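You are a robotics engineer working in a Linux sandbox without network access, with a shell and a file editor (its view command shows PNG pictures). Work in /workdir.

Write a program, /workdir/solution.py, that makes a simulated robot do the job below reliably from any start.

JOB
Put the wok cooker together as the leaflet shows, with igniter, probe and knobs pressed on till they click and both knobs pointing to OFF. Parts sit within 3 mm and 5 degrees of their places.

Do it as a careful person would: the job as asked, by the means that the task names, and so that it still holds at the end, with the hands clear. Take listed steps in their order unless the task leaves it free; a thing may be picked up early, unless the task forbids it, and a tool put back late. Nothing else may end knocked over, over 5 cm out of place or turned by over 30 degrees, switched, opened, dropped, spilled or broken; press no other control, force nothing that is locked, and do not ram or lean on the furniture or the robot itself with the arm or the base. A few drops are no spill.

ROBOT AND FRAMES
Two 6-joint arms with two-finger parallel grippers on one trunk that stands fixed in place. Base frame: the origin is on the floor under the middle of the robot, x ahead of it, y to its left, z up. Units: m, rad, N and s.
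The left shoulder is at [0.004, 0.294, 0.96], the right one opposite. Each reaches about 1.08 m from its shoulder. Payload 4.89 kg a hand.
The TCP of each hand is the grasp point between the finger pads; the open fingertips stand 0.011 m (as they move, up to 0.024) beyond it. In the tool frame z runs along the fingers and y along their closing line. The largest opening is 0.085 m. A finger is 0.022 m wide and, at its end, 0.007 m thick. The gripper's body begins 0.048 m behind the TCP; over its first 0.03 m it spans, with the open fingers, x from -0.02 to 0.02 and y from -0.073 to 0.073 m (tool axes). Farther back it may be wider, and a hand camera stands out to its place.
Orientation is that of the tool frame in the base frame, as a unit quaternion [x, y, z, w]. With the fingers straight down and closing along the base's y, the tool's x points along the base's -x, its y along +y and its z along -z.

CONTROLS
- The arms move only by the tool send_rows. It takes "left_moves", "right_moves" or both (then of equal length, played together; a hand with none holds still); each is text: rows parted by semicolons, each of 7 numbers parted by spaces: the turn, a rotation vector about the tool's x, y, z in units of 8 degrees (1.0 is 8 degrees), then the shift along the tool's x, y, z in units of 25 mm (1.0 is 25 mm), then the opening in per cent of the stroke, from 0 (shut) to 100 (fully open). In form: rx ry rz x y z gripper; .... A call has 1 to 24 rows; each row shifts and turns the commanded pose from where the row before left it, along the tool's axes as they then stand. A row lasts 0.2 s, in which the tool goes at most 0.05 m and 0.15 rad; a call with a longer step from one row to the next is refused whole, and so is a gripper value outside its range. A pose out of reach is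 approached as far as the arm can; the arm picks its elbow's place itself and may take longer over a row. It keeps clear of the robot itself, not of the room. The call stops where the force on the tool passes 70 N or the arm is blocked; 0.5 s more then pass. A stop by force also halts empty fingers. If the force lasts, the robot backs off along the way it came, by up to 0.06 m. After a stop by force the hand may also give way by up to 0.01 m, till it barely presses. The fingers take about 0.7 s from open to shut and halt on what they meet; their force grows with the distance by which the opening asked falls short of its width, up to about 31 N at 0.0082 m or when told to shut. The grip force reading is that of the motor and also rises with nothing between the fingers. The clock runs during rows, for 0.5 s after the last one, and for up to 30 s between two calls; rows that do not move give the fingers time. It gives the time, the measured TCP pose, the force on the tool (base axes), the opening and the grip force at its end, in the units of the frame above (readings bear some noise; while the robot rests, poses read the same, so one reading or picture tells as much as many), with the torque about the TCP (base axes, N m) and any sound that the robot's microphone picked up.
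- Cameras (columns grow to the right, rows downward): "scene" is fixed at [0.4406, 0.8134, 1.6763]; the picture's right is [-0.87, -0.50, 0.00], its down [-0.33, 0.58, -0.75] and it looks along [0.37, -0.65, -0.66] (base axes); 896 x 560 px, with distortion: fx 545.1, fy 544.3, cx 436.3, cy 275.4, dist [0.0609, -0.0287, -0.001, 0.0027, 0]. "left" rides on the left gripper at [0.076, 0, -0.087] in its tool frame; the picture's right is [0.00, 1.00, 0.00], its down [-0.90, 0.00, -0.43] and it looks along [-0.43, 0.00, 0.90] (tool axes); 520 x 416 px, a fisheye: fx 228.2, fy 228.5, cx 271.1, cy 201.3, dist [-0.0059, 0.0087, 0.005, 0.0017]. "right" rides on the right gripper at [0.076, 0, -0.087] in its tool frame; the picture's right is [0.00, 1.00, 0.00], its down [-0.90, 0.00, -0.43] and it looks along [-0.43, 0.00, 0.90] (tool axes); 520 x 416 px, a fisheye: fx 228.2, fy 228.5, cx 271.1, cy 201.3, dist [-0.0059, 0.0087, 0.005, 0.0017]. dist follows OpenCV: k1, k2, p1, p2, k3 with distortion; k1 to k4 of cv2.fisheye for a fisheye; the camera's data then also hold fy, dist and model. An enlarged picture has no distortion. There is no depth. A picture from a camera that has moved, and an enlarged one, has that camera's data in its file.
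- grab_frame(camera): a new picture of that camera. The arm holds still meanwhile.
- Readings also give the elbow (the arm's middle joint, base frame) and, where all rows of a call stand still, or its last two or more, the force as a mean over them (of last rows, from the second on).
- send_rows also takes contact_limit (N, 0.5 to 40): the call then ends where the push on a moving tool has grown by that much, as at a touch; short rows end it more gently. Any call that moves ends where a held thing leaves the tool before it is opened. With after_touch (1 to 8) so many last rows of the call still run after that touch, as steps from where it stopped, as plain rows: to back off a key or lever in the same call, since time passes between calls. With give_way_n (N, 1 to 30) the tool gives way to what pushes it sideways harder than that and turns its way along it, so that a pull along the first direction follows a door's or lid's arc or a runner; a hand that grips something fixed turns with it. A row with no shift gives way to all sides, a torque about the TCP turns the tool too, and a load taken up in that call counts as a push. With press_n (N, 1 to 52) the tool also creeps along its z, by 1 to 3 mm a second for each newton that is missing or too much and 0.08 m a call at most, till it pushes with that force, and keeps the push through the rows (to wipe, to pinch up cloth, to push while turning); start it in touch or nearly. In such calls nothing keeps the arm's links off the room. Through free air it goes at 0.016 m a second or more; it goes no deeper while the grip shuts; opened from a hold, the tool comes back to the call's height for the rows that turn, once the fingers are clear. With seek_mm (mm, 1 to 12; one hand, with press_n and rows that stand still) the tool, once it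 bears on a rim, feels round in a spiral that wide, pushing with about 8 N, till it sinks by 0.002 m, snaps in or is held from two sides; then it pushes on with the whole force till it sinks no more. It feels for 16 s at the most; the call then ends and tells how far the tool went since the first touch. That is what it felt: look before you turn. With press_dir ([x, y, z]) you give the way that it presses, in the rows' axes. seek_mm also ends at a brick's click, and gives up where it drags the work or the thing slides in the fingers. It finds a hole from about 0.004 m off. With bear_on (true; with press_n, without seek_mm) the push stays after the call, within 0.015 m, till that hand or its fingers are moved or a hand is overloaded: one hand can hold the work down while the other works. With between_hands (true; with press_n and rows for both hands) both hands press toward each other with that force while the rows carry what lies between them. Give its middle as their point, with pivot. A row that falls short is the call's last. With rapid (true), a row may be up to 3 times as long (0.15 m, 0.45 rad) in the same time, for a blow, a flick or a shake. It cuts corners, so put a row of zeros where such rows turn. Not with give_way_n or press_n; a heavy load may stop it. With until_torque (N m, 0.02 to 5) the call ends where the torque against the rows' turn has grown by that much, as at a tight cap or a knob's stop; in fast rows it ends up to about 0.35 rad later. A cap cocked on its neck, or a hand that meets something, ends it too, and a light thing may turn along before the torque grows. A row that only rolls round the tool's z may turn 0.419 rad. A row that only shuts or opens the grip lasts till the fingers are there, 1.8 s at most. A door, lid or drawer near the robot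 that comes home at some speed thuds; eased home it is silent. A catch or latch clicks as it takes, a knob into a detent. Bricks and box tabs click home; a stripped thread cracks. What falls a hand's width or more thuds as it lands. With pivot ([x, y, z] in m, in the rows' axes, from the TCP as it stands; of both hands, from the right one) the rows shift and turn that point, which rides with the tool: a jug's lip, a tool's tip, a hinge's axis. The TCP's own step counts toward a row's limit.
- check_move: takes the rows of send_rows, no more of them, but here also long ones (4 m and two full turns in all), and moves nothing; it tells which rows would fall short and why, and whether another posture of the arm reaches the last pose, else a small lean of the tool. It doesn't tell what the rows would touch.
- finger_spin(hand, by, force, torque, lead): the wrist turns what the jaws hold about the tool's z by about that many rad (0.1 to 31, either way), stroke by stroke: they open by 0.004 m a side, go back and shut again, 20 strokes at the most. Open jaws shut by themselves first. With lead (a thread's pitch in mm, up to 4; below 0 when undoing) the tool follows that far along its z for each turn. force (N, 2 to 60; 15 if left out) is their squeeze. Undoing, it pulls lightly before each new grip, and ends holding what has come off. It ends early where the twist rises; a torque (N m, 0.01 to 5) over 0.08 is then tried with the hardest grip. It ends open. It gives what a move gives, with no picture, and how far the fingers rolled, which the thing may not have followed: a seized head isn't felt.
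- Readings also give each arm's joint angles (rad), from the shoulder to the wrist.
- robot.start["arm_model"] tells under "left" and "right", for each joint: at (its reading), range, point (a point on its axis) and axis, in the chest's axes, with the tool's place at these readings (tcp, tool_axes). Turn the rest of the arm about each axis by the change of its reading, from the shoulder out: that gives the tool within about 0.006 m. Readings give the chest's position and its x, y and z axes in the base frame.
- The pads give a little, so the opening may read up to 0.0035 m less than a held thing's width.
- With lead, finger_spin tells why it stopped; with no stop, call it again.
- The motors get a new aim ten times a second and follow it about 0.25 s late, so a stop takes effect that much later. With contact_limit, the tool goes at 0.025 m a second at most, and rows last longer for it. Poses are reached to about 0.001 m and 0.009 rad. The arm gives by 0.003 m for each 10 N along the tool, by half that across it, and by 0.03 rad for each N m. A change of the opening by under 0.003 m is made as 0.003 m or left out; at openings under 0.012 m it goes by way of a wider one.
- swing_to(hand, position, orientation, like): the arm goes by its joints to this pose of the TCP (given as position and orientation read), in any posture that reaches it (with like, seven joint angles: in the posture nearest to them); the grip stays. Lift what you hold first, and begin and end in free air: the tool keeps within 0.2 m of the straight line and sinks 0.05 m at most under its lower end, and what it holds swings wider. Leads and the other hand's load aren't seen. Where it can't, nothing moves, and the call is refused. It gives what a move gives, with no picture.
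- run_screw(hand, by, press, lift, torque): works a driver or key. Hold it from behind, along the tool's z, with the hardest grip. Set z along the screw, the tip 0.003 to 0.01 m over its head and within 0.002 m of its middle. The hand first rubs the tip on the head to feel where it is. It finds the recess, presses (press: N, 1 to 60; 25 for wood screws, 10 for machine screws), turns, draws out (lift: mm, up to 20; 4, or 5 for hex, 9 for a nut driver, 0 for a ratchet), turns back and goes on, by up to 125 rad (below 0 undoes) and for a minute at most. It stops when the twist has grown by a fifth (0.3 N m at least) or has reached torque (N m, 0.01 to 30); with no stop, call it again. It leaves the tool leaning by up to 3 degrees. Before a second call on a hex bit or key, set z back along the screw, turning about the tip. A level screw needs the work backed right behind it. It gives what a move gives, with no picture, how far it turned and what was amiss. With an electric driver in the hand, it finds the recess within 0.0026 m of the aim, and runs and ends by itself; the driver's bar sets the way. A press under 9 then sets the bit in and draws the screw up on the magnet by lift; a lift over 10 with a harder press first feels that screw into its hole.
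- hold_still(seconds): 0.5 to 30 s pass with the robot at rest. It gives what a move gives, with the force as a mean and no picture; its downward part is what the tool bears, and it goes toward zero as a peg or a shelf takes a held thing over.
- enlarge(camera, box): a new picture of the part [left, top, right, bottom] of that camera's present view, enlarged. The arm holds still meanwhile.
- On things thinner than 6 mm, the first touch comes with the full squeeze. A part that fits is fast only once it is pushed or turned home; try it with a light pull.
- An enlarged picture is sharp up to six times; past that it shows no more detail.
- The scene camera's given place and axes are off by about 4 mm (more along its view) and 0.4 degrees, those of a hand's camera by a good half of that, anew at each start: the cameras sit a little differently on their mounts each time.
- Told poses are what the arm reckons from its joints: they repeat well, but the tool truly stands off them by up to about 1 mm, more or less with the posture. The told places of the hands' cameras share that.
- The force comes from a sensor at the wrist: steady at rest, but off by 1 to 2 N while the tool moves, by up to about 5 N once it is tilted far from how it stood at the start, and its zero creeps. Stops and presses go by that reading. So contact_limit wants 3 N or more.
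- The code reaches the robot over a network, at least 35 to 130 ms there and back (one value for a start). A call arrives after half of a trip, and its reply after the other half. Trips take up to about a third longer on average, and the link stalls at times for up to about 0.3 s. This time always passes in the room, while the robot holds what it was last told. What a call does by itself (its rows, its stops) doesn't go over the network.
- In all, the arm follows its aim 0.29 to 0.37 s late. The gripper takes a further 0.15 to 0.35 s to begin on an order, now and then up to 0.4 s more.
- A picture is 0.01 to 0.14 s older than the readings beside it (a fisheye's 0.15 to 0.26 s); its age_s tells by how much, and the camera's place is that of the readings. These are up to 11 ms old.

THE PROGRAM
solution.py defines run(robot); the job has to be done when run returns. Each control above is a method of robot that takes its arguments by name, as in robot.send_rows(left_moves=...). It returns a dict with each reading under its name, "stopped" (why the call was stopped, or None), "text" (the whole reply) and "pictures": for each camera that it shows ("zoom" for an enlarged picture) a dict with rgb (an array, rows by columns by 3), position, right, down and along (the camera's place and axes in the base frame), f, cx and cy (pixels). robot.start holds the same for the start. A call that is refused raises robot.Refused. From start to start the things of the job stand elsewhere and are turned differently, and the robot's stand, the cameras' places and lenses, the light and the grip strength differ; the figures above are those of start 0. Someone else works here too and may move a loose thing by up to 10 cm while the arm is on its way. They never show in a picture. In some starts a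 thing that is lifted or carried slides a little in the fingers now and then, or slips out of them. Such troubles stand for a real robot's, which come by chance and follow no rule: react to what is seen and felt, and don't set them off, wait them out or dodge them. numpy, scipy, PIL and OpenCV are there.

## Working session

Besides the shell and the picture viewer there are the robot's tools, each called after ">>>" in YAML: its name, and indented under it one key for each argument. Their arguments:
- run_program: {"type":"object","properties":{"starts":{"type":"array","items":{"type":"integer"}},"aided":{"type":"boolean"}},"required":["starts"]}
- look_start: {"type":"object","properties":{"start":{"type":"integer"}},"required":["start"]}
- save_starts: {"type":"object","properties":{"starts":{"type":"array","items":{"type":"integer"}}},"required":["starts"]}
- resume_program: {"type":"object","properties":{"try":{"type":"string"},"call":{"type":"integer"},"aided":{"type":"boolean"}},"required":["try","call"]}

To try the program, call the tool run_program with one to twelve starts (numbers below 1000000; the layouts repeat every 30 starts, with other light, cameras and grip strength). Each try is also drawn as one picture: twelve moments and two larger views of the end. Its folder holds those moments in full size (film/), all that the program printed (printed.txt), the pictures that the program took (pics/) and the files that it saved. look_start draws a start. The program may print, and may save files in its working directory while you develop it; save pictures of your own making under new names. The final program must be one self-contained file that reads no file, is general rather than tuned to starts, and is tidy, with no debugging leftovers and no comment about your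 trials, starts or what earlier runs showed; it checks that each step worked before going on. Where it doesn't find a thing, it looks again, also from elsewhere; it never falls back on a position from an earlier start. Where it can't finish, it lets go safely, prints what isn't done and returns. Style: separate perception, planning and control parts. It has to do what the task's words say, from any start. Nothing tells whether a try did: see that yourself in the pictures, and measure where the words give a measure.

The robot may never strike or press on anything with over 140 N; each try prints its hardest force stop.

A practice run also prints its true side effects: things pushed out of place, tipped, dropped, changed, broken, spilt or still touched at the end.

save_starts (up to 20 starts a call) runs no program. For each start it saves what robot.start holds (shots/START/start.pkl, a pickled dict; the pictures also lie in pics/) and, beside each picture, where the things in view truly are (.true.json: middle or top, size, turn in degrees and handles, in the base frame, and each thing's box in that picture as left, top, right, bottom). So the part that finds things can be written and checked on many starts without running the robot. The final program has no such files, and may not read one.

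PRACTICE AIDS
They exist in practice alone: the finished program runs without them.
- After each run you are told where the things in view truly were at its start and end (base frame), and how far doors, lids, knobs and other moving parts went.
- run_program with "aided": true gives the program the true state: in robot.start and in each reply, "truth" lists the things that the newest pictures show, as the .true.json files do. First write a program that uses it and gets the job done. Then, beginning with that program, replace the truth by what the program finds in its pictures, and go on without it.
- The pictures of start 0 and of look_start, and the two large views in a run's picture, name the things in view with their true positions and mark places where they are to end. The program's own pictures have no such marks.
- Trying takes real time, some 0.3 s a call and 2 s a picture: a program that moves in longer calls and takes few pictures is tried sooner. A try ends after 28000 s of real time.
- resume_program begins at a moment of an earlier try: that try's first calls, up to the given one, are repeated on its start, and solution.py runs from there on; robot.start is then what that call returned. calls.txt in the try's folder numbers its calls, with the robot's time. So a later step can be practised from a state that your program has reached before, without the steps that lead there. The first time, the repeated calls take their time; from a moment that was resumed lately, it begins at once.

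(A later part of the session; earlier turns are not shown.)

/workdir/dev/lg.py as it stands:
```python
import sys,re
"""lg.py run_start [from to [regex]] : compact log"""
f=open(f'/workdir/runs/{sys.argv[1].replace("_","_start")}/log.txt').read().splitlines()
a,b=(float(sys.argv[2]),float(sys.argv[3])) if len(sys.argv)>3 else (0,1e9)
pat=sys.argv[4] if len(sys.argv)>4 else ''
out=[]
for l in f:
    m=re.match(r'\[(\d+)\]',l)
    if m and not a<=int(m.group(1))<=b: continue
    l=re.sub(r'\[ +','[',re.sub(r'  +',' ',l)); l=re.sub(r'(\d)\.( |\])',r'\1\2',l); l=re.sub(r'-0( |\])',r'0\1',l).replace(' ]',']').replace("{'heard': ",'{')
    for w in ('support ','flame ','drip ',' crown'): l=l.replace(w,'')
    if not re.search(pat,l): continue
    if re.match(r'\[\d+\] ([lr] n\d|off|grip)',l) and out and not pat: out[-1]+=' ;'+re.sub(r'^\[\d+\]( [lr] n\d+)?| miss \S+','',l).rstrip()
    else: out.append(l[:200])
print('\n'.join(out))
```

>>> run_program:
  starts: [1051,1337,1147,1241,2012,2043,2074,2105,2138,2173,2205,2238]
  aided: true

```text
start 1051: the program ran to its end; ended at 633 s after 316 calls; force stops 0; side effects: none; picture: runs/021_start1051/film.png
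truly, at the start (base frame, m): wok cooker body middle [0.715, 0.135, 0.945], turned -90.0 degrees; drip bowl middle [0.669, 0.544, 0.92], turned -155.0 degrees; large grey crown middle [0.671, 0.342, 0.922], turned 102.0 degrees; small brass crown middle [0.504, 0.289, 0.918], turned -161.0 degrees; black flame ring middle [0.644, -0.092, 0.918], turned -87.0 degrees; black flame cap middle [0.501, -0.028, 0.92], turned -49.0 degrees; wok support finger middle [0.678, -0.205, 0.944], turned 23.0 degrees; wok support finger middle [0.645, -0.293, 0.944], turned -87.0 degrees; wok support finger middle [0.566, -0.306, 0.944], turned -62.0 degrees; wok support finger middle [0.724, -0.312, 0.944], turned 110.0 degrees; white igniter middle [0.508, 0.544, 0.919], turned 98.0 degrees; copper flame probe middle [0.542, 0.386, 0.919], turned -133.0 degrees; black gas knob middle [0.505, -0.335, 0.92], turned 12.0 degrees; black gas knob middle [0.533, -0.122, 0.924], turned -87.0 degrees; small drying board middle [0.613, -0.192, 0.906], turned -87.0 degrees
truly, at the end (base frame, m): wok cooker body middle [0.715, 0.135, 0.945], turned -90.0 degrees; drip bowl middle [0.731, 0.136, 0.97], turned 169.0 degrees; large grey crown middle [0.732, 0.136, 0.984], turned 43.0 degrees; small brass crown middle [0.731, 0.135, 0.99], turned 134.0 degrees; black flame ring middle [0.731, 0.136, 0.994], turned -88.0 degrees; black flame cap middle [0.731, 0.136, 1.002], turned -41.0 degrees; wok support finger middle [0.798, 0.201, 0.994], turned 45.0 degrees; wok support finger middle [0.664, 0.068, 0.994], turned -135.0 degrees; wok support finger middle [0.798, 0.068, 0.994], turned -45.0 degrees; wok support finger middle [0.665, 0.202, 0.994], turned 135.0 degrees; white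 igniter middle [0.731, 0.163, 0.993], turned 94.0 degrees; copper flame probe middle [0.731, 0.106, 0.993], turned 180.0 degrees; black gas knob middle [0.579, 0.175, 0.974], turned -90.0 degrees; black gas knob middle [0.579, 0.095, 0.974], turned -91.0 degrees; large drying board middle [0.63, 0.464, 0.906], turned -88.0 degrees
truly, parts that move: left pan cupboard door turns from 0 (shut) to 94 (open) degrees: 0 at the start, 0 to 0 on the way, 0 at the end; top drawer unit drawer slides from 0 (shut) to 475 (open) mm: 0 at the start, 0 to 0 on the way, 0 at the end
Trouble: the right arm stopped on its way: stopped in row 4 (right hand): the held thing left the tool; the commanded pose is now the measured one.
The cooker is assembled.
clock 633 real 968 cpu 52

start 1337: the program ran to its end; ended at 576 s after 307 calls; force stops 0; side effects: none; picture: runs/021_start1337/film.png
truly, at the start (base frame, m): wok cooker body middle [0.715, 0.185, 0.945], turned -90.0 degrees; drip bowl middle [0.677, 0.583, 0.92], turned -79.0 degrees; large grey crown middle [0.668, 0.407, 0.922], turned -90.0 degrees; small brass crown middle [0.576, 0.347, 0.923], turned 74.0 degrees; black flame ring middle [0.678, -0.09, 0.918], turned 18.0 degrees; black flame cap middle [0.554, -0.145, 0.92], turned 34.0 degrees; wok support finger middle [0.67, -0.302, 0.944], turned 22.0 degrees; wok support finger middle [0.671, 0.022, 0.944], turned -11.0 degrees; wok support finger middle [0.578, -0.238, 0.944], turned -90.0 degrees; wok support finger middle [0.525, -0.27, 0.944], turned -77.0 degrees; white igniter middle [0.48, 0.446, 0.907], turned 26.0 degrees; copper flame probe middle [0.542, 0.405, 0.919], turned -38.0 degrees; black gas knob middle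 [0.489, -0.145, 0.92], turned -5.0 degrees; black gas knob middle [0.528, -0.062, 0.924], turned -90.0 degrees; small drying board middle [0.605, -0.135, 0.906], turned -90.0 degrees; large drying board middle [0.62, 0.512, 0.906], turned -90.0 degrees
truly, at the end (base frame, m): wok cooker body middle [0.715, 0.185, 0.945], turned -90.0 degrees; drip bowl middle [0.731, 0.185, 0.97], turned -119.0 degrees; large grey crown middle [0.73, 0.185, 0.984], turned -150.0 degrees; small brass crown middle [0.73, 0.185, 0.99], turned -49.0 degrees; black flame ring middle [0.729, 0.185, 0.994], turned 10.0 degrees; black flame cap middle [0.73, 0.185, 1.002], turned 28.0 degrees; wok support finger middle [0.665, 0.252, 0.994], turned 135.0 degrees; wok support finger middle [0.665, 0.119, 0.994], turned -135.0 degrees; wok support finger middle [0.797, 0.119, 0.994], turned -45.0 degrees; wok support finger middle [0.797, 0.252, 0.994], turned 45.0 degrees; white igniter middle [0.731, 0.213, 0.993], turned -87.0 degrees; copper flame probe middle [0.731, 0.156, 0.993], turned -145.0 degrees; black gas knob middle [0.579, 0.145, 0.974], turned -90.0 degrees; black gas knob middle [0.579, 0.225, 0.974], turned -90.0 degrees; large drying board middle [0.62, 0.512, 0.906], turned -90.0 degrees
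truly, parts that move: left pan cupboard door turns from 0 (shut) to 94 (open) degrees: 0 at the start, 0 to 0 on the way, 0 at the end; top drawer unit drawer slides from 0 (shut) to 475 (open) mm: 0 at the start, 0 to 0 on the way, 0 at the end; right pan cupboard door turns from 0 (shut) to 94 (open) degrees: 0 at the start, 0 to 0 on the way, 0 at the end
Trouble: the flame probe is not as it was seen.
The cooker is assembled.
clock 576 real 876 cpu 60

start 1147: the program ran to its end; ended at 639 s after 332 calls; force stops 0; side effects: none; picture: runs/021_start1147/film.png
truly, at the start (base frame, m): wok cooker body middle [0.815, 0.185, 0.945], turned -90.0 degrees; drip bowl middle [0.837, 0.609, 0.92], turned -119.0 degrees; large grey crown middle [0.768, 0.407, 0.922], turned -90.0 degrees; small brass crown middle [0.67, 0.383, 0.923], turned 95.0 degrees; black flame ring middle [0.728, -0.03, 0.918], turned -90.0 degrees; black flame cap middle [0.761, -0.132, 0.92], turned -161.0 degrees; wok support finger middle [0.587, -0.093, 0.944], turned 54.0 degrees; wok support finger middle [0.677, -0.223, 0.944], turned 150.0 degrees; wok support finger middle [0.684, -0.36, 0.921], turned 109.0 degrees; wok support finger middle [0.611, -0.231, 0.944], turned -90.0 degrees; white igniter middle [0.652, 0.499, 0.919], turned 50.0 degrees; copper flame probe middle [0.626, 0.368, 0.919], turned 108.0 degrees; black gas knob middle [0.675, -0.151, 0.924], turned 172.0 degrees; black gas knob middle [0.626, 0.007, 0.924], turned -95.0 degrees; small drying board middle [0.692, -0.128, 0.906], turned -90.0 degrees
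truly, at the end (base frame, m): wok cooker body middle [0.815, 0.185, 0.945], turned -90.0 degrees; drip bowl middle [0.831, 0.185, 0.97], turned -146.0 degrees; large grey crown middle [0.831, 0.186, 0.984], turned -151.0 degrees; small brass crown middle [0.831, 0.185, 0.99], turned 37.0 degrees; black flame ring middle [0.83, 0.185, 0.994], turned -106.0 degrees; black flame cap middle [0.83, 0.186, 1.002], turned -170.0 degrees; wok support finger middle [0.898, 0.251, 0.994], turned 45.0 degrees; wok support finger middle [0.764, 0.118, 0.994], turned -135.0 degrees; wok support finger middle [0.765, 0.252, 0.994], turned 135.0 degrees; wok support finger middle [0.898, 0.118, 0.994], turned -45.0 degrees; white igniter middle [0.831, 0.213, 0.993], turned 61.0 degrees; copper flame probe middle [0.831, 0.156, 0.993], turned 123.0 degrees; black gas knob middle [0.679, 0.145, 0.974], turned -90.0 degrees; black gas knob middle [0.679, 0.225, 0.974], turned -90.0 degrees; large drying board middle [0.72, 0.512, 0.906], turned -90.0 degrees
truly, parts that move: left pan cupboard door turns from 0 (shut) to 94 (open) degrees: 0 at the start, 0 to 0 on the way, 0 at the end; top drawer unit drawer slides from 0 (shut) to 475 (open) mm: 0 at the start, 0 to 0 on the way, 0 at the end; right pan cupboard door turns from 0 (shut) to 94 (open) degrees: 0 at the start, 0 to 0 on the way, 0 at the end
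Trouble: the left arm stopped on its way: stopped in row 4 (left hand): the held thing left the tool; the commanded pose is now the measured one.
Trouble: the left arm stopped on its way: stopped in row 4 (left hand): the held thing left the tool; the commanded pose is now the measured one.
The cooker is assembled.
clock 639 real 923 cpu 58

start 1241: the program ran to its end; ended at 657 s after 324 calls; force stops 0; side effects: none; picture: runs/021_start1241/film.png
truly, at the start (base frame, m): wok cooker body middle [0.778, 0.183, 0.945], turned 93.0 degrees; drip bowl middle [0.742, 0.595, 0.92], turned -90.0 degrees; large grey crown middle [0.768, 0.407, 0.922], turned -90.0 degrees; small brass crown middle [0.591, 0.601, 0.919], turned -29.0 degrees; black flame ring middle [0.741, -0.037, 0.918], turned -90.0 degrees; black flame cap middle [0.644, -0.153, 0.92], turned -65.0 degrees; wok support finger middle [0.783, -0.364, 0.909], turned 167.0 degrees; wok support finger middle [0.732, -0.238, 0.944], turned -90.0 degrees; wok support finger middle [0.679, -0.271, 0.944], turned -70.0 degrees; wok support finger middle [0.612, -0.274, 0.944], turned -70.0 degrees; white igniter middle [0.658, 0.404, 0.919], turned 13.0 degrees; copper flame probe middle [0.833, 0.485, 0.919], turned 104.0 degrees; black gas knob middle [0.589, -0.047, 0.919], turned -109.0 degrees; black gas knob middle [0.734, -0.156, 0.924], turned -29.0 degrees; small drying board middle [0.705, -0.135, 0.906], turned -90.0 degrees
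truly, at the end (base frame, m): wok cooker body middle [0.778, 0.183, 0.945], turned 93.0 degrees; drip bowl middle [0.763, 0.182, 0.97], turned -125.0 degrees; large grey crown middle [0.763, 0.182, 0.984], turned -151.0 degrees; small brass crown middle [0.762, 0.183, 0.99], turned -91.0 degrees; black flame ring middle [0.763, 0.182, 0.994], turned -102.0 degrees; black flame cap middle [0.763, 0.183, 1.002], turned -67.0 degrees; wok support finger middle [0.692, 0.245, 0.994], turned 138.0 degrees; wok support finger middle [0.7, 0.113, 0.994], turned -132.0 degrees; wok support finger middle [0.825, 0.251, 0.994], turned 48.0 degrees; wok support finger middle [0.832, 0.119, 0.994], turned -42.0 degrees; white igniter middle [0.764, 0.154, 0.993], turned -83.0 degrees; copper flame probe middle [0.761, 0.211, 0.993], turned 167.0 degrees; black gas knob middle [0.912, 0.23, 0.974], turned 93.0 degrees; black gas knob middle [0.916, 0.15, 0.974], turned 92.0 degrees; large drying board middle [0.72, 0.512, 0.906], turned -90.0 degrees
truly, parts that move: left pan cupboard door turns from 0 (shut) to 94 (open) degrees: 0 at the start, 0 to 0 on the way, 0 at the end; top drawer unit drawer slides from 0 (shut) to 475 (open) mm: 0 at the start, 0 to 0 on the way, 0 at the end; right pan cupboard door turns from 0 (shut) to 94 (open) degrees: 0 at the start, 0 to 0 on the way, 0 at the end
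Trouble: the knob is not as it was seen.
The cooker is assembled.
clock 657 real 954 cpu 56

start 2012: the program ran to its end; ended at 586 s after 297 calls; force stops 0; side effects: none; picture: runs/021_start2012/film.png
truly, at the start (base frame, m): wok cooker body middle [0.715, 0.035, 0.945], turned -90.0 degrees; drip bowl middle [0.717, 0.468, 0.92], turned 45.0 degrees; large grey crown middle [0.662, 0.259, 0.922], turned -94.0 degrees; small brass crown middle [0.563, 0.226, 0.923], turned -88.0 degrees; black flame ring middle [0.703, -0.216, 0.918], turned 35.0 degrees; black flame cap middle [0.533, -0.282, 0.92], turned -90.0 degrees; wok support finger middle [0.708, -0.45, 0.944], turned 180.0 degrees; wok support finger middle [0.613, -0.385, 0.944], turned -74.0 degrees; wok support finger middle [0.561, -0.409, 0.944], turned -89.0 degrees; wok support finger middle [0.524, -0.388, 0.944], turned -90.0 degrees; white igniter middle [0.487, 0.195, 0.907], turned -18.0 degrees; copper flame probe middle [0.515, 0.274, 0.919], turned -167.0 degrees; black gas knob middle [0.511, -0.136, 0.924], turned -106.0 degrees; black gas knob middle [0.528, -0.212, 0.924], turned -90.0 degrees; small drying board middle [0.605, -0.285, 0.906], turned -90.0 degrees; large drying board middle [0.633, 0.364, 0.906], turned -88.0 degrees
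truly, at the end (base frame, m): wok cooker body middle [0.715, 0.035, 0.945], turned -90.0 degrees; drip bowl middle [0.732, 0.035, 0.97], turned 15.0 degrees; large grey crown middle [0.731, 0.034, 0.984], turned -133.0 degrees; small brass crown middle [0.731, 0.035, 0.99], turned -85.0 degrees; black flame ring middle [0.731, 0.034, 0.994], turned 69.0 degrees; black flame cap middle [0.73, 0.035, 1.002], turned -48.0 degrees; wok support finger middle [0.797, -0.032, 0.994], turned -44.0 degrees; wok support finger middle [0.664, 0.101, 0.994], turned 135.0 degrees; wok support finger middle [0.664, -0.031, 0.994], turned -135.0 degrees; wok support finger middle [0.797, 0.101, 0.994], turned 45.0 degrees; white igniter middle [0.731, 0.063, 0.993], turned 13.0 degrees; copper flame probe middle [0.731, 0.006, 0.993], turned -79.0 degrees; black gas knob middle [0.579, 0.075, 0.974], turned -90.0 degrees; black gas knob middle [0.579, -0.005, 0.974], turned -90.0 degrees; large drying board middle [0.633, 0.364, 0.906], turned -88.0 degrees; small drying board middle [0.605, -0.285, 0.906], turned -90.0 degrees
truly, parts that move: left pan cupboard door turns from 0 (shut) to 94 (open) degrees: 0 at the start, 0 to 0 on the way, 0 at the end; top drawer unit drawer slides from 0 (shut) to 475 (open) mm: 0 at the start, 0 to 0 on the way, 0 at the end; right pan cupboard door turns from 0 (shut) to 94 (open) degrees: 0 at the start, 0 to 0 on the way, 0 at the end
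Trouble: the right arm stopped on its way: stopped in row 4 (right hand): the held thing left the tool; the commanded pose is now the measured one.
Trouble: the right arm stopped on its way: stopped in row 4 (right hand): the held thing left the tool; the commanded pose is now the measured one.
The cooker is assembled.
clock 586 real 880 cpu 51

start 2043: the program ran to its end; ended at 564 s after 287 calls; force stops 0; side effects: none; picture: runs/021_start2043/film.png
truly, at the start (base frame, m): wok cooker body middle [0.815, 0.035, 0.945], turned -90.0 degrees; drip bowl middle [0.742, 0.442, 0.92], turned -90.0 degrees; large grey crown middle [0.822, 0.263, 0.922], turned -44.0 degrees; small brass crown middle [0.666, 0.225, 0.923], turned -113.0 degrees; black flame ring middle [0.753, -0.18, 0.918], turned -162.0 degrees; black flame cap middle [0.633, -0.282, 0.92], turned -90.0 degrees; wok support finger middle [0.798, -0.379, 0.944], turned -145.0 degrees; wok support finger middle [0.726, -0.367, 0.944], turned 94.0 degrees; wok support finger middle [0.678, -0.388, 0.944], turned -90.0 degrees; wok support finger middle [0.608, -0.376, 0.944], turned 67.0 degrees; white igniter middle [0.624, 0.399, 0.919], turned 124.0 degrees; copper flame probe middle [0.613, 0.187, 0.919], turned -41.0 degrees; black gas knob middle [0.612, -0.124, 0.924], turned -118.0 degrees; black gas knob middle [0.628, -0.212, 0.924], turned -90.0 degrees; small drying board middle [0.705, -0.285, 0.906], turned -90.0 degrees
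truly, at the end (base frame, m): wok cooker body middle [0.815, 0.035, 0.945], turned -90.0 degrees; drip bowl middle [0.831, 0.034, 0.97], turned -109.0 degrees; large grey crown middle [0.832, 0.034, 0.984], turned -111.0 degrees; small brass crown middle [0.831, 0.034, 0.99], turned -160.0 degrees; black flame ring middle [0.832, 0.033, 0.994], turned -139.0 degrees; black flame cap middle [0.831, 0.034, 1.002], turned -89.0 degrees; wok support finger middle [0.764, -0.032, 0.994], turned -135.0 degrees; wok support finger middle [0.764, 0.101, 0.994], turned 135.0 degrees; wok support finger middle [0.897, -0.031, 0.994], turned -45.0 degrees; wok support finger middle [0.897, 0.101, 0.994], turned 45.0 degrees; white igniter middle [0.831, 0.063, 0.993], turned 142.0 degrees; copper flame probe middle [0.831, 0.006, 0.993], turned -180.0 degrees; black gas knob middle [0.679, 0.075, 0.974], turned -90.0 degrees; black gas knob middle [0.679, -0.005, 0.974], turned -90.0 degrees
truly, parts that move: left pan cupboard door turns from 0 (shut) to 94 (open) degrees: 0 at the start, 0 to 0 on the way, 0 at the end; top drawer unit drawer slides from 0 (shut) to 475 (open) mm: 0 at the start, 0 to 0 on the way, 0 at the end; right pan cupboard door turns from 0 (shut) to 94 (open) degrees: 0 at the start, 0 to 0 on the way, 0 at the end
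Trouble: the igniter is not as it was seen.
Trouble: the left arm stopped on its way: stopped in row 8 (left hand): the held thing left the tool; the commanded pose is now the measured one.
The cooker is assembled.
clock 564 real 819 cpu 52

start 2074: the program ran to its end; ended at 794 s after 407 calls; force stops 0; side effects: none; picture: runs/021_start2074/film.png
truly, at the start (base frame, m): wok cooker body middle [0.765, 0.035, 0.945], turned -90.0 degrees; drip bowl middle [0.608, 0.457, 0.92], turned -80.0 degrees; large grey crown middle [0.793, 0.341, 0.922], turned -172.0 degrees; small brass crown middle [0.756, 0.206, 0.923], turned 168.0 degrees; black flame ring middle [0.733, -0.199, 0.918], turned -84.0 degrees; black flame cap middle [0.654, -0.304, 0.92], turned -1.0 degrees; wok support finger middle [0.733, -0.395, 0.944], turned 42.0 degrees; wok support finger middle [0.762, -0.317, 0.944], turned 178.0 degrees; wok support finger middle [0.619, -0.433, 0.944], turned 129.0 degrees; wok support finger middle [0.557, -0.377, 0.944], turned 90.0 degrees; white igniter middle [0.64, 0.17, 0.907], turned -94.0 degrees; copper flame probe middle [0.613, 0.315, 0.919], turned -100.0 degrees; black gas knob middle [0.551, -0.151, 0.924], turned -98.0 degrees; black gas knob middle [0.578, -0.212, 0.924], turned -90.0 degrees; small drying board middle [0.655, -0.285, 0.906], turned -90.0 degrees
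truly, at the end (base frame, m): wok cooker body middle [0.765, 0.035, 0.945], turned -90.0 degrees; drip bowl middle [0.781, 0.035, 0.97], turned -116.0 degrees; large grey crown middle [0.781, 0.035, 0.984], turned 147.0 degrees; small brass crown middle [0.781, 0.035, 0.99], turned 178.0 degrees; black flame ring middle [0.781, 0.035, 0.994], turned -27.0 degrees; black flame cap middle [0.781, 0.035, 1.002], turned 4.0 degrees; wok support finger middle [0.715, -0.031, 0.994], turned -135.0 degrees; wok support finger middle [0.848, 0.101, 0.994], turned 45.0 degrees; wok support finger middle [0.847, -0.032, 0.994], turned -45.0 degrees; wok support finger middle [0.715, 0.102, 0.994], turned 135.0 degrees; white igniter middle [0.781, 0.063, 0.993], turned -161.0 degrees; copper flame probe middle [0.781, 0.006, 0.993], turned -154.0 degrees; black gas knob middle [0.629, 0.075, 0.974], turned -90.0 degrees; black gas knob middle [0.629, -0.005, 0.974], turned -90.0 degrees; large drying board middle [0.67, 0.362, 0.906], turned -90.0 degrees; small drying board middle [0.655, -0.285, 0.906], turned -90.0 degrees
truly, parts that move: left pan cupboard door turns from 0 (shut) to 94 (open) degrees: 0 at the start, 0 to 0 on the way, 0 at the end; top drawer unit drawer slides from 0 (shut) to 475 (open) mm: 0 at the start, 0 to 0 on the way, 0 at the end; right pan cupboard door turns from 0 (shut) to 94 (open) degrees: 0 at the start, 0 to 0 on the way, 0 at the end
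Trouble: no way was found to bring a part to its place.
Trouble: no way was found to bring a part to its place.
Trouble: no way was found to bring a part to its place.
Trouble: no way was found to bring a part to its place.
Trouble: no way was found to bring a part to its place.
Trouble: no way was found to bring a part to its place.
Trouble: no way was found to bring a part to its place.
Trouble: no way was found to bring a part to its place.
Trouble: no way was found to bring a part to its place.
The cooker is assembled.
clock 794 real 1181 cpu 94

start 2105: the program ran to its end; ended at 631 s after 334 calls; force stops 0; side effects: none; picture: runs/021_start2105/film.png
truly, at the start (base frame, m): wok cooker body middle [0.744, 0.031, 0.945], turned -91.0 degrees; drip bowl middle [0.692, 0.445, 0.92], turned -90.0 degrees; large grey crown middle [0.718, 0.257, 0.922], turned -90.0 degrees; small brass crown middle [0.603, 0.267, 0.923], turned -15.0 degrees; black flame ring middle [0.694, -0.195, 0.918], turned -91.0 degrees; black flame cap middle [0.773, -0.298, 0.913], turned -88.0 degrees; wok support finger middle [0.736, -0.397, 0.944], turned -91.0 degrees; wok support finger middle [0.66, -0.293, 0.944], turned -170.0 degrees; wok support finger middle [0.628, -0.395, 0.944], turned -91.0 degrees; wok support finger middle [0.57, -0.262, 0.944], turned -107.0 degrees; white igniter middle [0.624, 0.318, 0.919], turned 25.0 degrees; copper flame probe middle [0.523, 0.373, 0.907], turned 12.0 degrees; black gas knob middle [0.571, -0.147, 0.924], turned -158.0 degrees; black gas knob middle [0.682, -0.405, 0.924], turned 116.0 degrees; small drying board middle [0.657, -0.292, 0.906], turned -91.0 degrees
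truly, at the end (base frame, m): wok cooker body middle [0.744, 0.031, 0.945], turned -91.0 degrees; drip bowl middle [0.759, 0.03, 0.97], turned -121.0 degrees; large grey crown middle [0.759, 0.03, 0.984], turned -126.0 degrees; small brass crown middle [0.759, 0.03, 0.99], turned -102.0 degrees; black flame ring middle [0.758, 0.03, 0.994], turned -71.0 degrees; black flame cap middle [0.759, 0.03, 1.002], turned -47.0 degrees; wok support finger middle [0.825, -0.038, 0.994], turned -46.0 degrees; wok support finger middle [0.692, -0.035, 0.994], turned -136.0 degrees; wok support finger middle [0.694, 0.098, 0.994], turned 134.0 degrees; wok support finger middle [0.827, 0.096, 0.994], turned 44.0 degrees; white igniter middle [0.76, 0.059, 0.993], turned 67.0 degrees; copper flame probe middle [0.759, 0.002, 0.993], turned -33.0 degrees; black gas knob middle [0.608, 0.073, 0.974], turned -92.0 degrees; black gas knob middle [0.607, -0.007, 0.974], turned -92.0 degrees; large drying board middle [0.67, 0.362, 0.906], turned -90.0 degrees; small drying board middle [0.657, -0.292, 0.906], turned -91.0 degrees
truly, parts that move: left pan cupboard door turns from 0 (shut) to 94 (open) degrees: 0 at the start, 0 to 0 on the way, 0 at the end; top drawer unit drawer slides from 0 (shut) to 475 (open) mm: 0 at the start, 0 to 0 on the way, 0 at the end; right pan cupboard door turns from 0 (shut) to 94 (open) degrees: 0 at the start, 0 to 0 on the way, 0 at the end
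Trouble: the left arm stopped on its way: stopped in row 4 (left hand): the held thing left the tool; the commanded pose is now the measured one.
Trouble: the right arm stopped on its way: stopped in row 4 (right hand): the held thing left the tool; the commanded pose is now the measured one.
The cooker is assembled.
clock 631 real 955 cpu 56

start 2138: the program ran to its end; ended at 595 s after 315 calls; force stops 0; side effects: none; picture: runs/021_start2138/film.png
truly, at the start (base frame, m): wok cooker body middle [0.897, 0.233, 0.945], turned -91.0 degrees; drip bowl middle [0.926, 0.629, 0.92], turned 98.0 degrees; large grey crown middle [0.894, 0.454, 0.922], turned -93.0 degrees; small brass crown middle [0.741, 0.443, 0.923], turned -125.0 degrees; black flame ring middle [0.842, 0.008, 0.918], turned -90.0 degrees; black flame cap middle [0.734, -0.087, 0.92], turned -90.0 degrees; wok support finger middle [0.857, -0.194, 0.944], turned -6.0 degrees; wok support finger middle [0.835, -0.114, 0.944], turned -105.0 degrees; wok support finger middle [0.779, -0.193, 0.944], turned -90.0 degrees; wok support finger middle [0.725, -0.193, 0.944], turned -90.0 degrees; white igniter middle [0.775, 0.545, 0.919], turned -69.0 degrees; copper flame probe middle [0.764, 0.577, 0.919], turned 143.0 degrees; black gas knob middle [0.729, 0.053, 0.924], turned -90.0 degrees; black gas knob middle [0.729, -0.017, 0.924], turned -90.0 degrees
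truly, at the end (base frame, m): wok cooker body middle [0.897, 0.233, 0.945], turned -91.0 degrees; drip bowl middle [0.913, 0.233, 0.97], turned 75.0 degrees; large grey crown middle [0.912, 0.234, 0.984], turned -73.0 degrees; small brass crown middle [0.912, 0.233, 0.99], turned 169.0 degrees; black flame ring middle [0.912, 0.234, 0.994], turned -67.0 degrees; black flame cap middle [0.912, 0.233, 1.002], turned -107.0 degrees; wok support finger middle [0.845, 0.168, 0.994], turned -136.0 degrees; wok support finger middle [0.848, 0.3, 0.994], turned 134.0 degrees; wok support finger middle [0.978, 0.166, 0.994], turned -46.0 degrees; wok support finger middle [0.98, 0.299, 0.994], turned 44.0 degrees; white igniter middle [0.913, 0.262, 0.993], turned -144.0 degrees; copper flame probe middle [0.913, 0.205, 0.993], turned -59.0 degrees; black gas knob middle [0.762, 0.275, 0.974], turned -91.0 degrees; black gas knob middle [0.761, 0.195, 0.974], turned -91.0 degrees
truly, parts that move: top drawer unit drawer slides from 0 (shut) to 475 (open) mm: 0 at the start, 0 to 0 on the way, 0 at the end; right pan cupboard door turns from 0 (shut) to 94 (open) degrees: 0 at the start, 0 to 0 on the way, 0 at the end
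Trouble: the flame probe is not as it was seen.
The cooker is assembled.
clock 596 real 888 cpu 55

start 2173: the program ran to its end; ended at 929 s after 485 calls; force stops 0; side effects: none; picture: runs/021_start2173/film.png
truly, at the start (base frame, m): wok cooker body middle [0.715, 0.085, 0.945], turned -90.0 degrees; drip bowl middle [0.679, 0.495, 0.92], turned -89.0 degrees; large grey crown middle [0.729, 0.308, 0.922], turned 128.0 degrees; small brass crown middle [0.529, 0.471, 0.919], turned 51.0 degrees; black flame ring middle [0.641, -0.137, 0.918], turned -90.0 degrees; black flame cap middle [0.527, -0.223, 0.92], turned 115.0 degrees; wok support finger middle [0.689, -0.383, 0.944], turned -91.0 degrees; wok support finger middle [0.609, -0.465, 0.909], turned 18.0 degrees; wok support finger middle [0.616, -0.249, 0.944], turned 168.0 degrees; wok support finger middle [0.776, -0.275, 0.912], turned 102.0 degrees; white igniter middle [0.578, 0.243, 0.919], turned 143.0 degrees; copper flame probe middle [0.608, 0.249, 0.919], turned 95.0 degrees; black gas knob middle [0.513, -0.297, 0.924], turned 111.0 degrees; black gas knob middle [0.616, -0.339, 0.924], turned 110.0 degrees; small drying board middle [0.605, -0.235, 0.906], turned -90.0 degrees; large drying board middle [0.659, 0.411, 0.906], turned -89.0 degrees
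truly, at the end (base frame, m): wok cooker body middle [0.715, 0.085, 0.945], turned -90.0 degrees; drip bowl middle [0.732, 0.084, 0.97], turned -127.0 degrees; large grey crown middle [0.731, 0.086, 0.984], turned 72.0 degrees; small brass crown middle [0.731, 0.085, 0.99], turned -15.0 degrees; black flame ring middle [0.731, 0.086, 0.994], turned -94.0 degrees; black flame cap middle [0.731, 0.085, 1.002], turned 147.0 degrees; wok support finger middle [0.801, 0.015, 0.994], turned -43.0 degrees; wok support finger middle [0.798, 0.151, 0.994], turned 45.0 degrees; wok support finger middle [0.914, -0.111, 0.91], turned 94.0 degrees; wok support finger middle [0.664, 0.018, 0.994], turned -135.0 degrees; white igniter middle [0.731, 0.113, 0.993], turned 154.0 degrees; copper flame probe middle [0.731, 0.056, 0.993], turned -133.0 degrees; black gas knob middle [0.513, -0.297, 0.924], turned 111.0 degrees; black gas knob middle [0.616, -0.339, 0.924], turned 110.0 degrees; large drying board middle [0.659, 0.411, 0.906], turned -89.0 degrees; small drying board middle [0.605, -0.235, 0.906], turned -90.0 degrees
truly, parts that move: right pan cupboard door turns from 0 (shut) to 94 (open) degrees: 0 at the start, 0 to 0 on the way, 0 at the end; left pan cupboard door turns from 0 (shut) to 94 (open) degrees: 0 at the start, 0 to 0 on the way, 0 at the end; top drawer unit drawer slides from 0 (shut) to 475 (open) mm: 0 at the start, 0 to 0 on the way, 0 at the end
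Trouble: the right arm stopped on its way: stopped in row 1 (right hand): the held thing left the tool; the commanded pose is now the measured one.
Trouble: no way was found to bring a part to its place.
Trouble: no way was found to bring a part to its place.
Trouble: no way was found to bring a part to its place.
Trouble: no way was found to bring a part to its place.
Trouble: no way was found to bring a part to its place.
Trouble: no way was found to bring a part to its place.
Trouble: no way was found to bring a part to its place.
Trouble: no way was found to bring a part to its place.
Trouble: no way was found to bring a part to its place.
Trouble: no way was found to bring a part to its place.
Trouble: no way was found to bring a part to its place.
Trouble: no way was found to bring a part to its place.
Trouble: no way was found to bring a part to its place.
Trouble: no way was found to bring a part to its place.
Trouble: no way was found to bring a part to its place.
Trouble: no way was found to bring a part to its place.
Trouble: no way was found to bring a part to its place.
Trouble: no way was found to bring a part to its place.
Trouble: no way was found to bring a part to its place.
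Trouble: no way was found to bring a part to its place.
Trouble: no way was found to bring a part to its place.
Not done: support finger, knob, knob.
clock 928 real 1306 cpu 130

start 2205: the program ran to its end; ended at 509 s after 266 calls; force stops 0; side effects: none; picture: runs/021_start2205/film.png
truly, at the start (base frame, m): wok cooker body middle [0.765, 0.235, 0.945], turned -90.0 degrees; drip bowl middle [0.738, 0.656, 0.92], turned -71.0 degrees; large grey crown middle [0.718, 0.457, 0.922], turned -90.0 degrees; small brass crown middle [0.557, 0.405, 0.923], turned -142.0 degrees; black flame ring middle [0.706, -0.002, 0.918], turned -93.0 degrees; black flame cap middle [0.593, -0.09, 0.92], turned -93.0 degrees; wok support finger middle [0.745, -0.144, 0.944], turned -48.0 degrees; wok support finger middle [0.665, -0.216, 0.944], turned -94.0 degrees; wok support finger middle [0.631, -0.198, 0.944], turned -93.0 degrees; wok support finger middle [0.577, -0.195, 0.944], turned -93.0 degrees; white igniter middle [0.569, 0.672, 0.919], turned -164.0 degrees; copper flame probe middle [0.634, 0.427, 0.919], turned 141.0 degrees; black gas knob middle [0.559, 0.056, 0.92], turned 25.0 degrees; black gas knob middle [0.592, -0.02, 0.924], turned -93.0 degrees; small drying board middle [0.664, -0.097, 0.906], turned -93.0 degrees; large drying board middle [0.67, 0.562, 0.906], turned -90.0 degrees
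truly, at the end (base frame, m): wok cooker body middle [0.765, 0.235, 0.945], turned -90.0 degrees; drip bowl middle [0.782, 0.235, 0.97], turned -109.0 degrees; large grey crown middle [0.781, 0.236, 0.984], turned -152.0 degrees; small brass crown middle [0.782, 0.235, 0.99], turned 150.0 degrees; black flame ring middle [0.782, 0.236, 0.994], turned -106.0 degrees; black flame cap middle [0.782, 0.235, 1.002], turned 6.0 degrees; wok support finger middle [0.715, 0.169, 0.994], turned -135.0 degrees; wok support finger middle [0.714, 0.302, 0.994], turned 135.0 degrees; wok support finger middle [0.848, 0.169, 0.994], turned -45.0 degrees; wok support finger middle [0.847, 0.302, 0.994], turned 45.0 degrees; white igniter middle [0.781, 0.263, 0.993], turned 172.0 degrees; copper flame probe middle [0.781, 0.206, 0.993], turned -159.0 degrees; black gas knob middle [0.629, 0.195, 0.974], turned -90.0 degrees; black gas knob middle [0.629, 0.275, 0.974], turned -90.0 degrees; large drying board middle [0.67, 0.562, 0.906], turned -90.0 degrees
truly, parts that move: left pan cupboard door turns from 0 (shut) to 94 (open) degrees: 0 at the start, 0 to 0 on the way, 0 at the end; top drawer unit drawer slides from 0 (shut) to 475 (open) mm: 0 at the start, 0 to 0 on the way, 0 at the end
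The cooker is assembled.
clock 509 real 774 cpu 55

start 2238: the program ran to its end; ended at 578 s after 291 calls; force stops 0; side effects: none; picture: runs/021_start2238/film.png
truly, at the start (base frame, m): wok cooker body middle [0.865, 0.035, 0.945], turned -90.0 degrees; drip bowl middle [0.892, 0.481, 0.92], turned -78.0 degrees; large grey crown middle [0.879, 0.244, 0.922], turned 6.0 degrees; small brass crown middle [0.697, 0.439, 0.923], turned 81.0 degrees; black flame ring middle [0.791, -0.187, 0.918], turned -90.0 degrees; black flame cap middle [0.689, -0.309, 0.92], turned 103.0 degrees; wok support finger middle [0.803, -0.402, 0.944], turned 71.0 degrees; wok support finger middle [0.672, -0.366, 0.944], turned -7.0 degrees; wok support finger middle [0.816, -0.284, 0.944], turned -180.0 degrees; wok support finger middle [0.748, -0.484, 0.909], turned -138.0 degrees; white igniter middle [0.752, 0.211, 0.919], turned 81.0 degrees; copper flame probe middle [0.733, 0.273, 0.919], turned 163.0 degrees; black gas knob middle [0.678, -0.142, 0.924], turned -90.0 degrees; black gas knob middle [0.686, -0.203, 0.924], turned -143.0 degrees; small drying board middle [0.755, -0.285, 0.906], turned -90.0 degrees
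truly, at the end (base frame, m): wok cooker body middle [0.865, 0.035, 0.945], turned -90.0 degrees; drip bowl middle [0.881, 0.036, 0.97], turned -110.0 degrees; large grey crown middle [0.881, 0.034, 0.984], turned -14.0 degrees; small brass crown middle [0.882, 0.035, 0.99], turned 17.0 degrees; black flame ring middle [0.882, 0.035, 0.994], turned -61.0 degrees; black flame cap middle [0.882, 0.034, 1.002], turned 118.0 degrees; wok support finger middle [0.815, 0.102, 0.994], turned 135.0 degrees; wok support finger middle [0.947, 0.101, 0.994], turned 45.0 degrees; wok support finger middle [0.815, -0.031, 0.994], turned -135.0 degrees; wok support finger middle [0.947, -0.031, 0.994], turned -46.0 degrees; white igniter middle [0.881, 0.063, 0.993], turned 162.0 degrees; copper flame probe middle [0.881, 0.007, 0.993], turned 145.0 degrees; black gas knob middle [0.729, -0.005, 0.974], turned -90.0 degrees; black gas knob middle [0.729, 0.075, 0.974], turned -91.0 degrees
truly, parts that move: top drawer unit drawer slides from 0 (shut) to 475 (open) mm: 0 at the start, 0 to 0 on the way, 0 at the end; right pan cupboard door turns from 0 (shut) to 94 (open) degrees: 0 at the start, 0 to 0 on the way, 0 at the end
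The cooker is assembled.
clock 578 real 866 cpu 54
```

```bash
cd /workdir; python3 dev/lg.py 021_2173 380 640 '.' | cut -c1-190 | head -70; echo; python3 dev/lg.py 021_2074 40 330 '==|!!|inspect|comb|left:|follow' | cut -c1-190 | head -50
```

```text
[380] r n12 9 miss 6.2 F[-1 1 2] w38.9 touch 
[380] off [0 -0.2 1.2]
[380] off [0 -0.2 1.2]
[380] off [0 -0.2 1.2]
[391] #196 cooker check: c0.00 s0.00 n0 mv[0 0 0] tn[0 0 0] | [1.3 0 1.6] t0
[391] #197 check cap: c0.72 s0.71 n316 mv[0.5 0.1 -0.1] tn[0.3 -0.2 0] | [0 0 1.8] t0
[391] #198 check ring: c0.56 s0.56 n770 mv[0.1 0.7 0.5] tn[0.3 0.4 0] | [0.4 0.3 1.7] t0
[395] #200 follow: c0.35 s0.49 n335 mv[-0.3 0.4 0] tn[0 0 0.3] | [1.6 -0.5 1.6] t0
[404] #204 inspect: finger 1.12 [0.61 -0.466 0.907] t95
[414] #208 inspect: finger 1.13 [0.776 -0.275 0.911] t93
[414] == finger right cost 0.3 tilt 12/12 gap 7 grip 14
[418] #210 pick finger: c0.67 s0.62 n193 mv[-0.1 0.2 0.1] tn[0 0 -0.1] | [-0.4 -0.6 0.3] t0
[424] grip 12.0 reads 12.0
[431] r n24 miss 10.5 F[6 -8 18] w12.0 
[432] r n1 miss 10.9 F[0 1 1] w0.0 stopped in row 1 (right hand): the held thing left the tool; the commanded pose is now the measured one 
[434] !! Trouble: the right arm stopped on its way: stopped in row 1 (right hand): the held thing left the tool; the commanded pose is now the measured one.
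[436] #219 follow: c0.40 s0.48 n335 mv[-0.5 0.6 0] tn[0 0 0.5] | [1.8 -0.6 1.6] t0
[444] #223 comb: finger 0.98 [0.827 -0.017 1.007] t108
[461] #227 inspect: finger 0.98 [0.827 -0.017 1.007] t108
[461] == finger right cost 1.6 tilt 25/25 gap 7 grip 26
[471] #229 pick finger: c0.69 s0.67 n126 mv[-1.2 -0.1 0.4] tn[0.1 0.3 -0.2] | [0.1 -0.4 0.2] t0
[478] grip 12.0 reads 12.0
[483] r n15 miss 4.3 F[-1 2 8] w12.0 
[483] #235 held finger: c0.72 s0.68 n92 mv[0 0 0.3] tn[0 -0.1 0.2] | [0.4 -0.3 -0.4] t0
[483] #236 assembly: c0.00 s0.79 n25 mv[-0.7 -0.7 0] tn[0 0 0] | [2 0.8 1.6] t0
[486] r n4 miss 4.9 F[0 1 -1] w12.0 
[489] r n13 9 miss 6.1 F[1 1 0] w12.0 touch 
[489] off [0.7 -0.4 1.1]
[489] off [0.7 -0.4 1.1]
[489] off [0.7 -0.4 1.1]
[492] == finger >> right cost 3.9 tilt 45/51 gap 7 grip 39
[504] #243 pick finger: c0.44 s0.40 n195 mv[0 -0.2 0] tn[-1.2 -1.1 -0.1] | [-0.6 0.8 1.7] t95
[511] grip 30.0 reads 29.5
[518] #249 held finger: c0.81 s0.76 n85 mv[-0.7 0.2 -0.8] tn[-0.2 0.6 0] | [-0.5 -0.4 0.7] t1
[522] r n10 4 miss 8.3 F[1 2 0] w29.5 touch 
[526] == finger left cost 0.2 tilt 0/0 gap 7 grip 12
[535] #256 pick finger: c0.68 s0.64 n194 mv[-0.4 0.6 0.8] tn[0.3 0 -0.2] | [0.2 -1 1] t0
[542] grip 12.0 reads 12.0
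[547] #262 held finger: c0.67 s0.60 n123 mv[-0.7 -0.7 0.6] tn[-0.5 0.6 0] | [-0.8 -0.7 0.1] t0
[547] #263 assembly: c0.13 s0.64 n81 mv[1.2 0.2 -0.1] tn[0 0 0] | [0.1 -0.1 1.7] t0
[553] l n14 9 miss 6.6 F[-1 -1 -2] w12.0 touch 
[553] off [0.2 -0.5 1.6]
[553] off [0.2 -0.5 1.6]
[553] off [0.2 -0.5 1.6]
[556] == finger >> right cost 5.0 tilt 23/24 gap 7 grip 47
[566] #270 pick finger: c0.45 s0.43 n156 mv[0.1 0.2 0.2] tn[0.3 -0.4 -0.1] | [0 -0.1 0.7] t93
[574] grip 30.0 reads 29.5
[579] #276 held finger: c0.73 s0.73 n73 mv[-0.4 -0.6 -3.7] tn[0.2 0.5 0.7] | [0.3 0.3 -1.6] t93
[582] r n10 4 miss 11.1 F[-1 0 -2] w29.5 touch 
[592] #284 inspect: finger 1.40 [0.581 -0.151 0.92] t94
[592] == finger right cost 1.9 tilt 52/43 gap 7 grip 35
[597] #286 pick finger: c0.67 s0.62 n194 mv[0.1 0 -0.3] tn[0 0.3 -0.3] | [-0.7 0 1.1] t95
[604] grip 30.0 reads 29.5
[611] #292 held finger: c0.84 s0.82 n81 mv[-0.2 0.1 -0.1] tn[0.4 0.4 0] | [0.8 0 -0.3] t0
[611] #293 assembly: c0.37 s0.55 n210 mv[-2 1.5 -0.3] tn[0.1 0 0] | [3.3 -1.5 1.9] t0
[616] r n14 9 miss 13.6 F[-2 0 -3] w29.5 touch 
[616] off [0.7 -0.5 8.5]
[616] off [0.7 -0.5 8.5]
[618] r n5 seek miss 6.1 F[-2 0 1] w29.5 sank 
[618] off [1.2 -0.6 2.4]
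[631] #302 inspect: finger 0.88 [0.914 -0.111 0.909] t95
[631] !! Trouble: no way was found to bring a part to its place.
[639] #304 follow: c0.40 s0.49 n245 mv[0.3 0.4 0] tn[0 0 0.7] | [1 -0.5 1.6] t0

[48] #15 left: igniter 1.43 [0.64 0.171 0.907] t90 | 1.39 [0.756 0.206 0.922] t0 | probe 1.29 [0.612 0.315 0.919] t90 | 1.16 [0.793 0.341 0.921] t12 | bowl 1.11 [0.607 0.457 0.919] t0
[61] #19 inspect: igniter 1.49 [0.64 0.171 0.909] t90
[69] #23 inspect: probe 1.26 [0.613 0.315 0.919] t90
[69] == probe left cost 1.0 tilt 45/45 gap 7 grip 15
[112] #46 inspect: igniter 1.49 [0.64 0.171 0.908] t90
[112] !! Trouble: no way was found to bring a part to its place.
[115] #48 follow: c0.45 s0.50 n573 mv[0.6 -0.5 0] tn[0 0 0] | [0.7 0.5 0.4] t0
[115] == nudge igniter left [0.64 0.171 0.908] [-90 6 0] cost 0.2
[150] #61 inspect: 
[159] #65 comb: igniter 1.39 [0.627 0.168 0.907] t90
[168] #69 inspect: igniter 1.36 [0.627 0.168 0.909] t90
[179] #73 inspect: igniter 1.31 [0.627 0.168 0.909] t90
[179] !! Trouble: no way was found to bring a part to its place.
[182] #75 follow: c0.44 s0.50 n573 mv[0.2 -0.5 0] tn[0 0 0] | [1 0.5 0.4] t0
[193] #79 inspect: igniter 1.32 [0.627 0.168 0.909] t90
[193] !! Trouble: no way was found to bring a part to its place.
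[196] #81 follow: c0.43 s0.51 n575 mv[0.2 -0.3 0] tn[0 0 0] | [1 0.3 0.4] t0
[206] #85 inspect: igniter 1.34 [0.627 0.168 0.909] t90
[206] !! Trouble: no way was found to bring a part to its place.
[209] #87 follow: c0.43 s0.50 n573 mv[0.2 -0.5 0] tn[0 0 0] | [1 0.4 0.4] t0
[220] #91 inspect: igniter 1.33 [0.627 0.168 0.909] t90
[220] !! Trouble: no way was found to bring a part to its place.
[223] #93 follow: c0.40 s0.49 n573 mv[0.5 -0.5 0] tn[0 0 0.1] | [0.7 0.4 0.4] t0
[233] #97 inspect: igniter 1.36 [0.627 0.168 0.909] t90
[233] !! Trouble: no way was found to bring a part to its place.
[236] #99 follow: c0.45 s0.50 n573 mv[0.7 -0.5 0] tn[0 0 0] | [0.6 0.4 0.4] t0
[247] #103 inspect: igniter 1.34 [0.627 0.168 0.909] t90
[247] !! Trouble: no way was found to bring a part to its place.
[250] #105 follow: c0.45 s0.51 n573 mv[0.3 -0.1 0] tn[0 0 0] | [0.9 0 0.4] t0
[260] #109 inspect: igniter 1.35 [0.627 0.168 0.909] t90
[260] !! Trouble: no way was found to bring a part to its place.
[263] #111 follow: c0.42 s0.49 n574 mv[0.3 -0.6 0] tn[0 0 0.1] | [1 0.6 0.4] t0
[274] #115 inspect: igniter 1.54 [0.627 0.168 0.909] t89
[274] !! Trouble: no way was found to bring a part to its place.
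[277] #117 follow: c0.42 s0.49 n574 mv[0.4 -0.3 0] tn[0 0 0] | [0.9 0.2 0.4] t0
[277] == nudge igniter left [0.627 0.168 0.909] [-75 -3 0] cost 0.1
[309] #130 inspect: igniter 1.44 [0.586 0.16 0.908] t90
[309] == igniter >> left cost 3.9 tilt 15/15 gap 3 grip 5
```

```bash
cd /workdir; python3 dev/lg.py 021_2173 0 380 '==|!!|inspect|comb|left:|right:|miss [0-9.]* F.-?[0-9][0-9]' | cut -c1-420 | head -30; python3 dev/show.py 021_2173 s315 c4 9:13 223 235 236r 302 304
```

```text
[23] #9 right: knob 1.44 [0.513 -0.298 0.923] t0 | finger 1.44 [0.611 -0.466 0.908] t96 | finger 1.43 [0.776 -0.274 0.91] t92 | finger 1.38 [0.617 -0.249 0.944] t0 | cap 1.38 [0.527 -0.223 0.919] t0 |
[38] #13 inspect: ring 1.12 [0.641 -0.137 0.917] t0
[53] #19 left: igniter 1.66 [0.577 0.243 0.92] t90 | probe 1.43 [0.608 0.248 0.919] t90 | 1.15 [0.528 0.47 0.919] t34 | bowl 1.13 [0.678 0.494 0.919] t0 | 1.09 [0.728 0.308 0.921] t0
[66] #23 inspect: igniter 1.65 [0.577 0.243 0.919] t90
[74] #27 inspect: probe 1.25 [0.608 0.249 0.918] t90
[74] == probe >> left cost 3.6 tilt 0/0 gap 7 grip 7
[116] #44 inspect: probe 1.25 [0.548 -0.175 0.918] t90
[116] == probe right cost 0.9 tilt 55/35 gap 7 grip 17
[147] == igniter >> left cost 3.6 tilt 15/15 gap 7 grip 5
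[182] #79 inspect: igniter 1.41 [0.616 0.309 0.919] t90
[182] == igniter left cost 0.9 tilt 55/35 gap 7 grip 17
[226] == bowl left cost 0.4 tilt 0/0 gap 7 grip 0
[270] #133 inspect: 1.47 [0.529 0.471 0.918] t33
[270] == grey left cost 0.0 tilt 0/0 gap 7 grip 1
[294] == brass left cost 0.1 tilt 21/12 gap 7 grip 2
[331] == ring left cost 0.0 tilt 0/0 gap 7 grip 1
[354] == cap right cost 0.8 tilt 12/12 gap 7 grip 25
```

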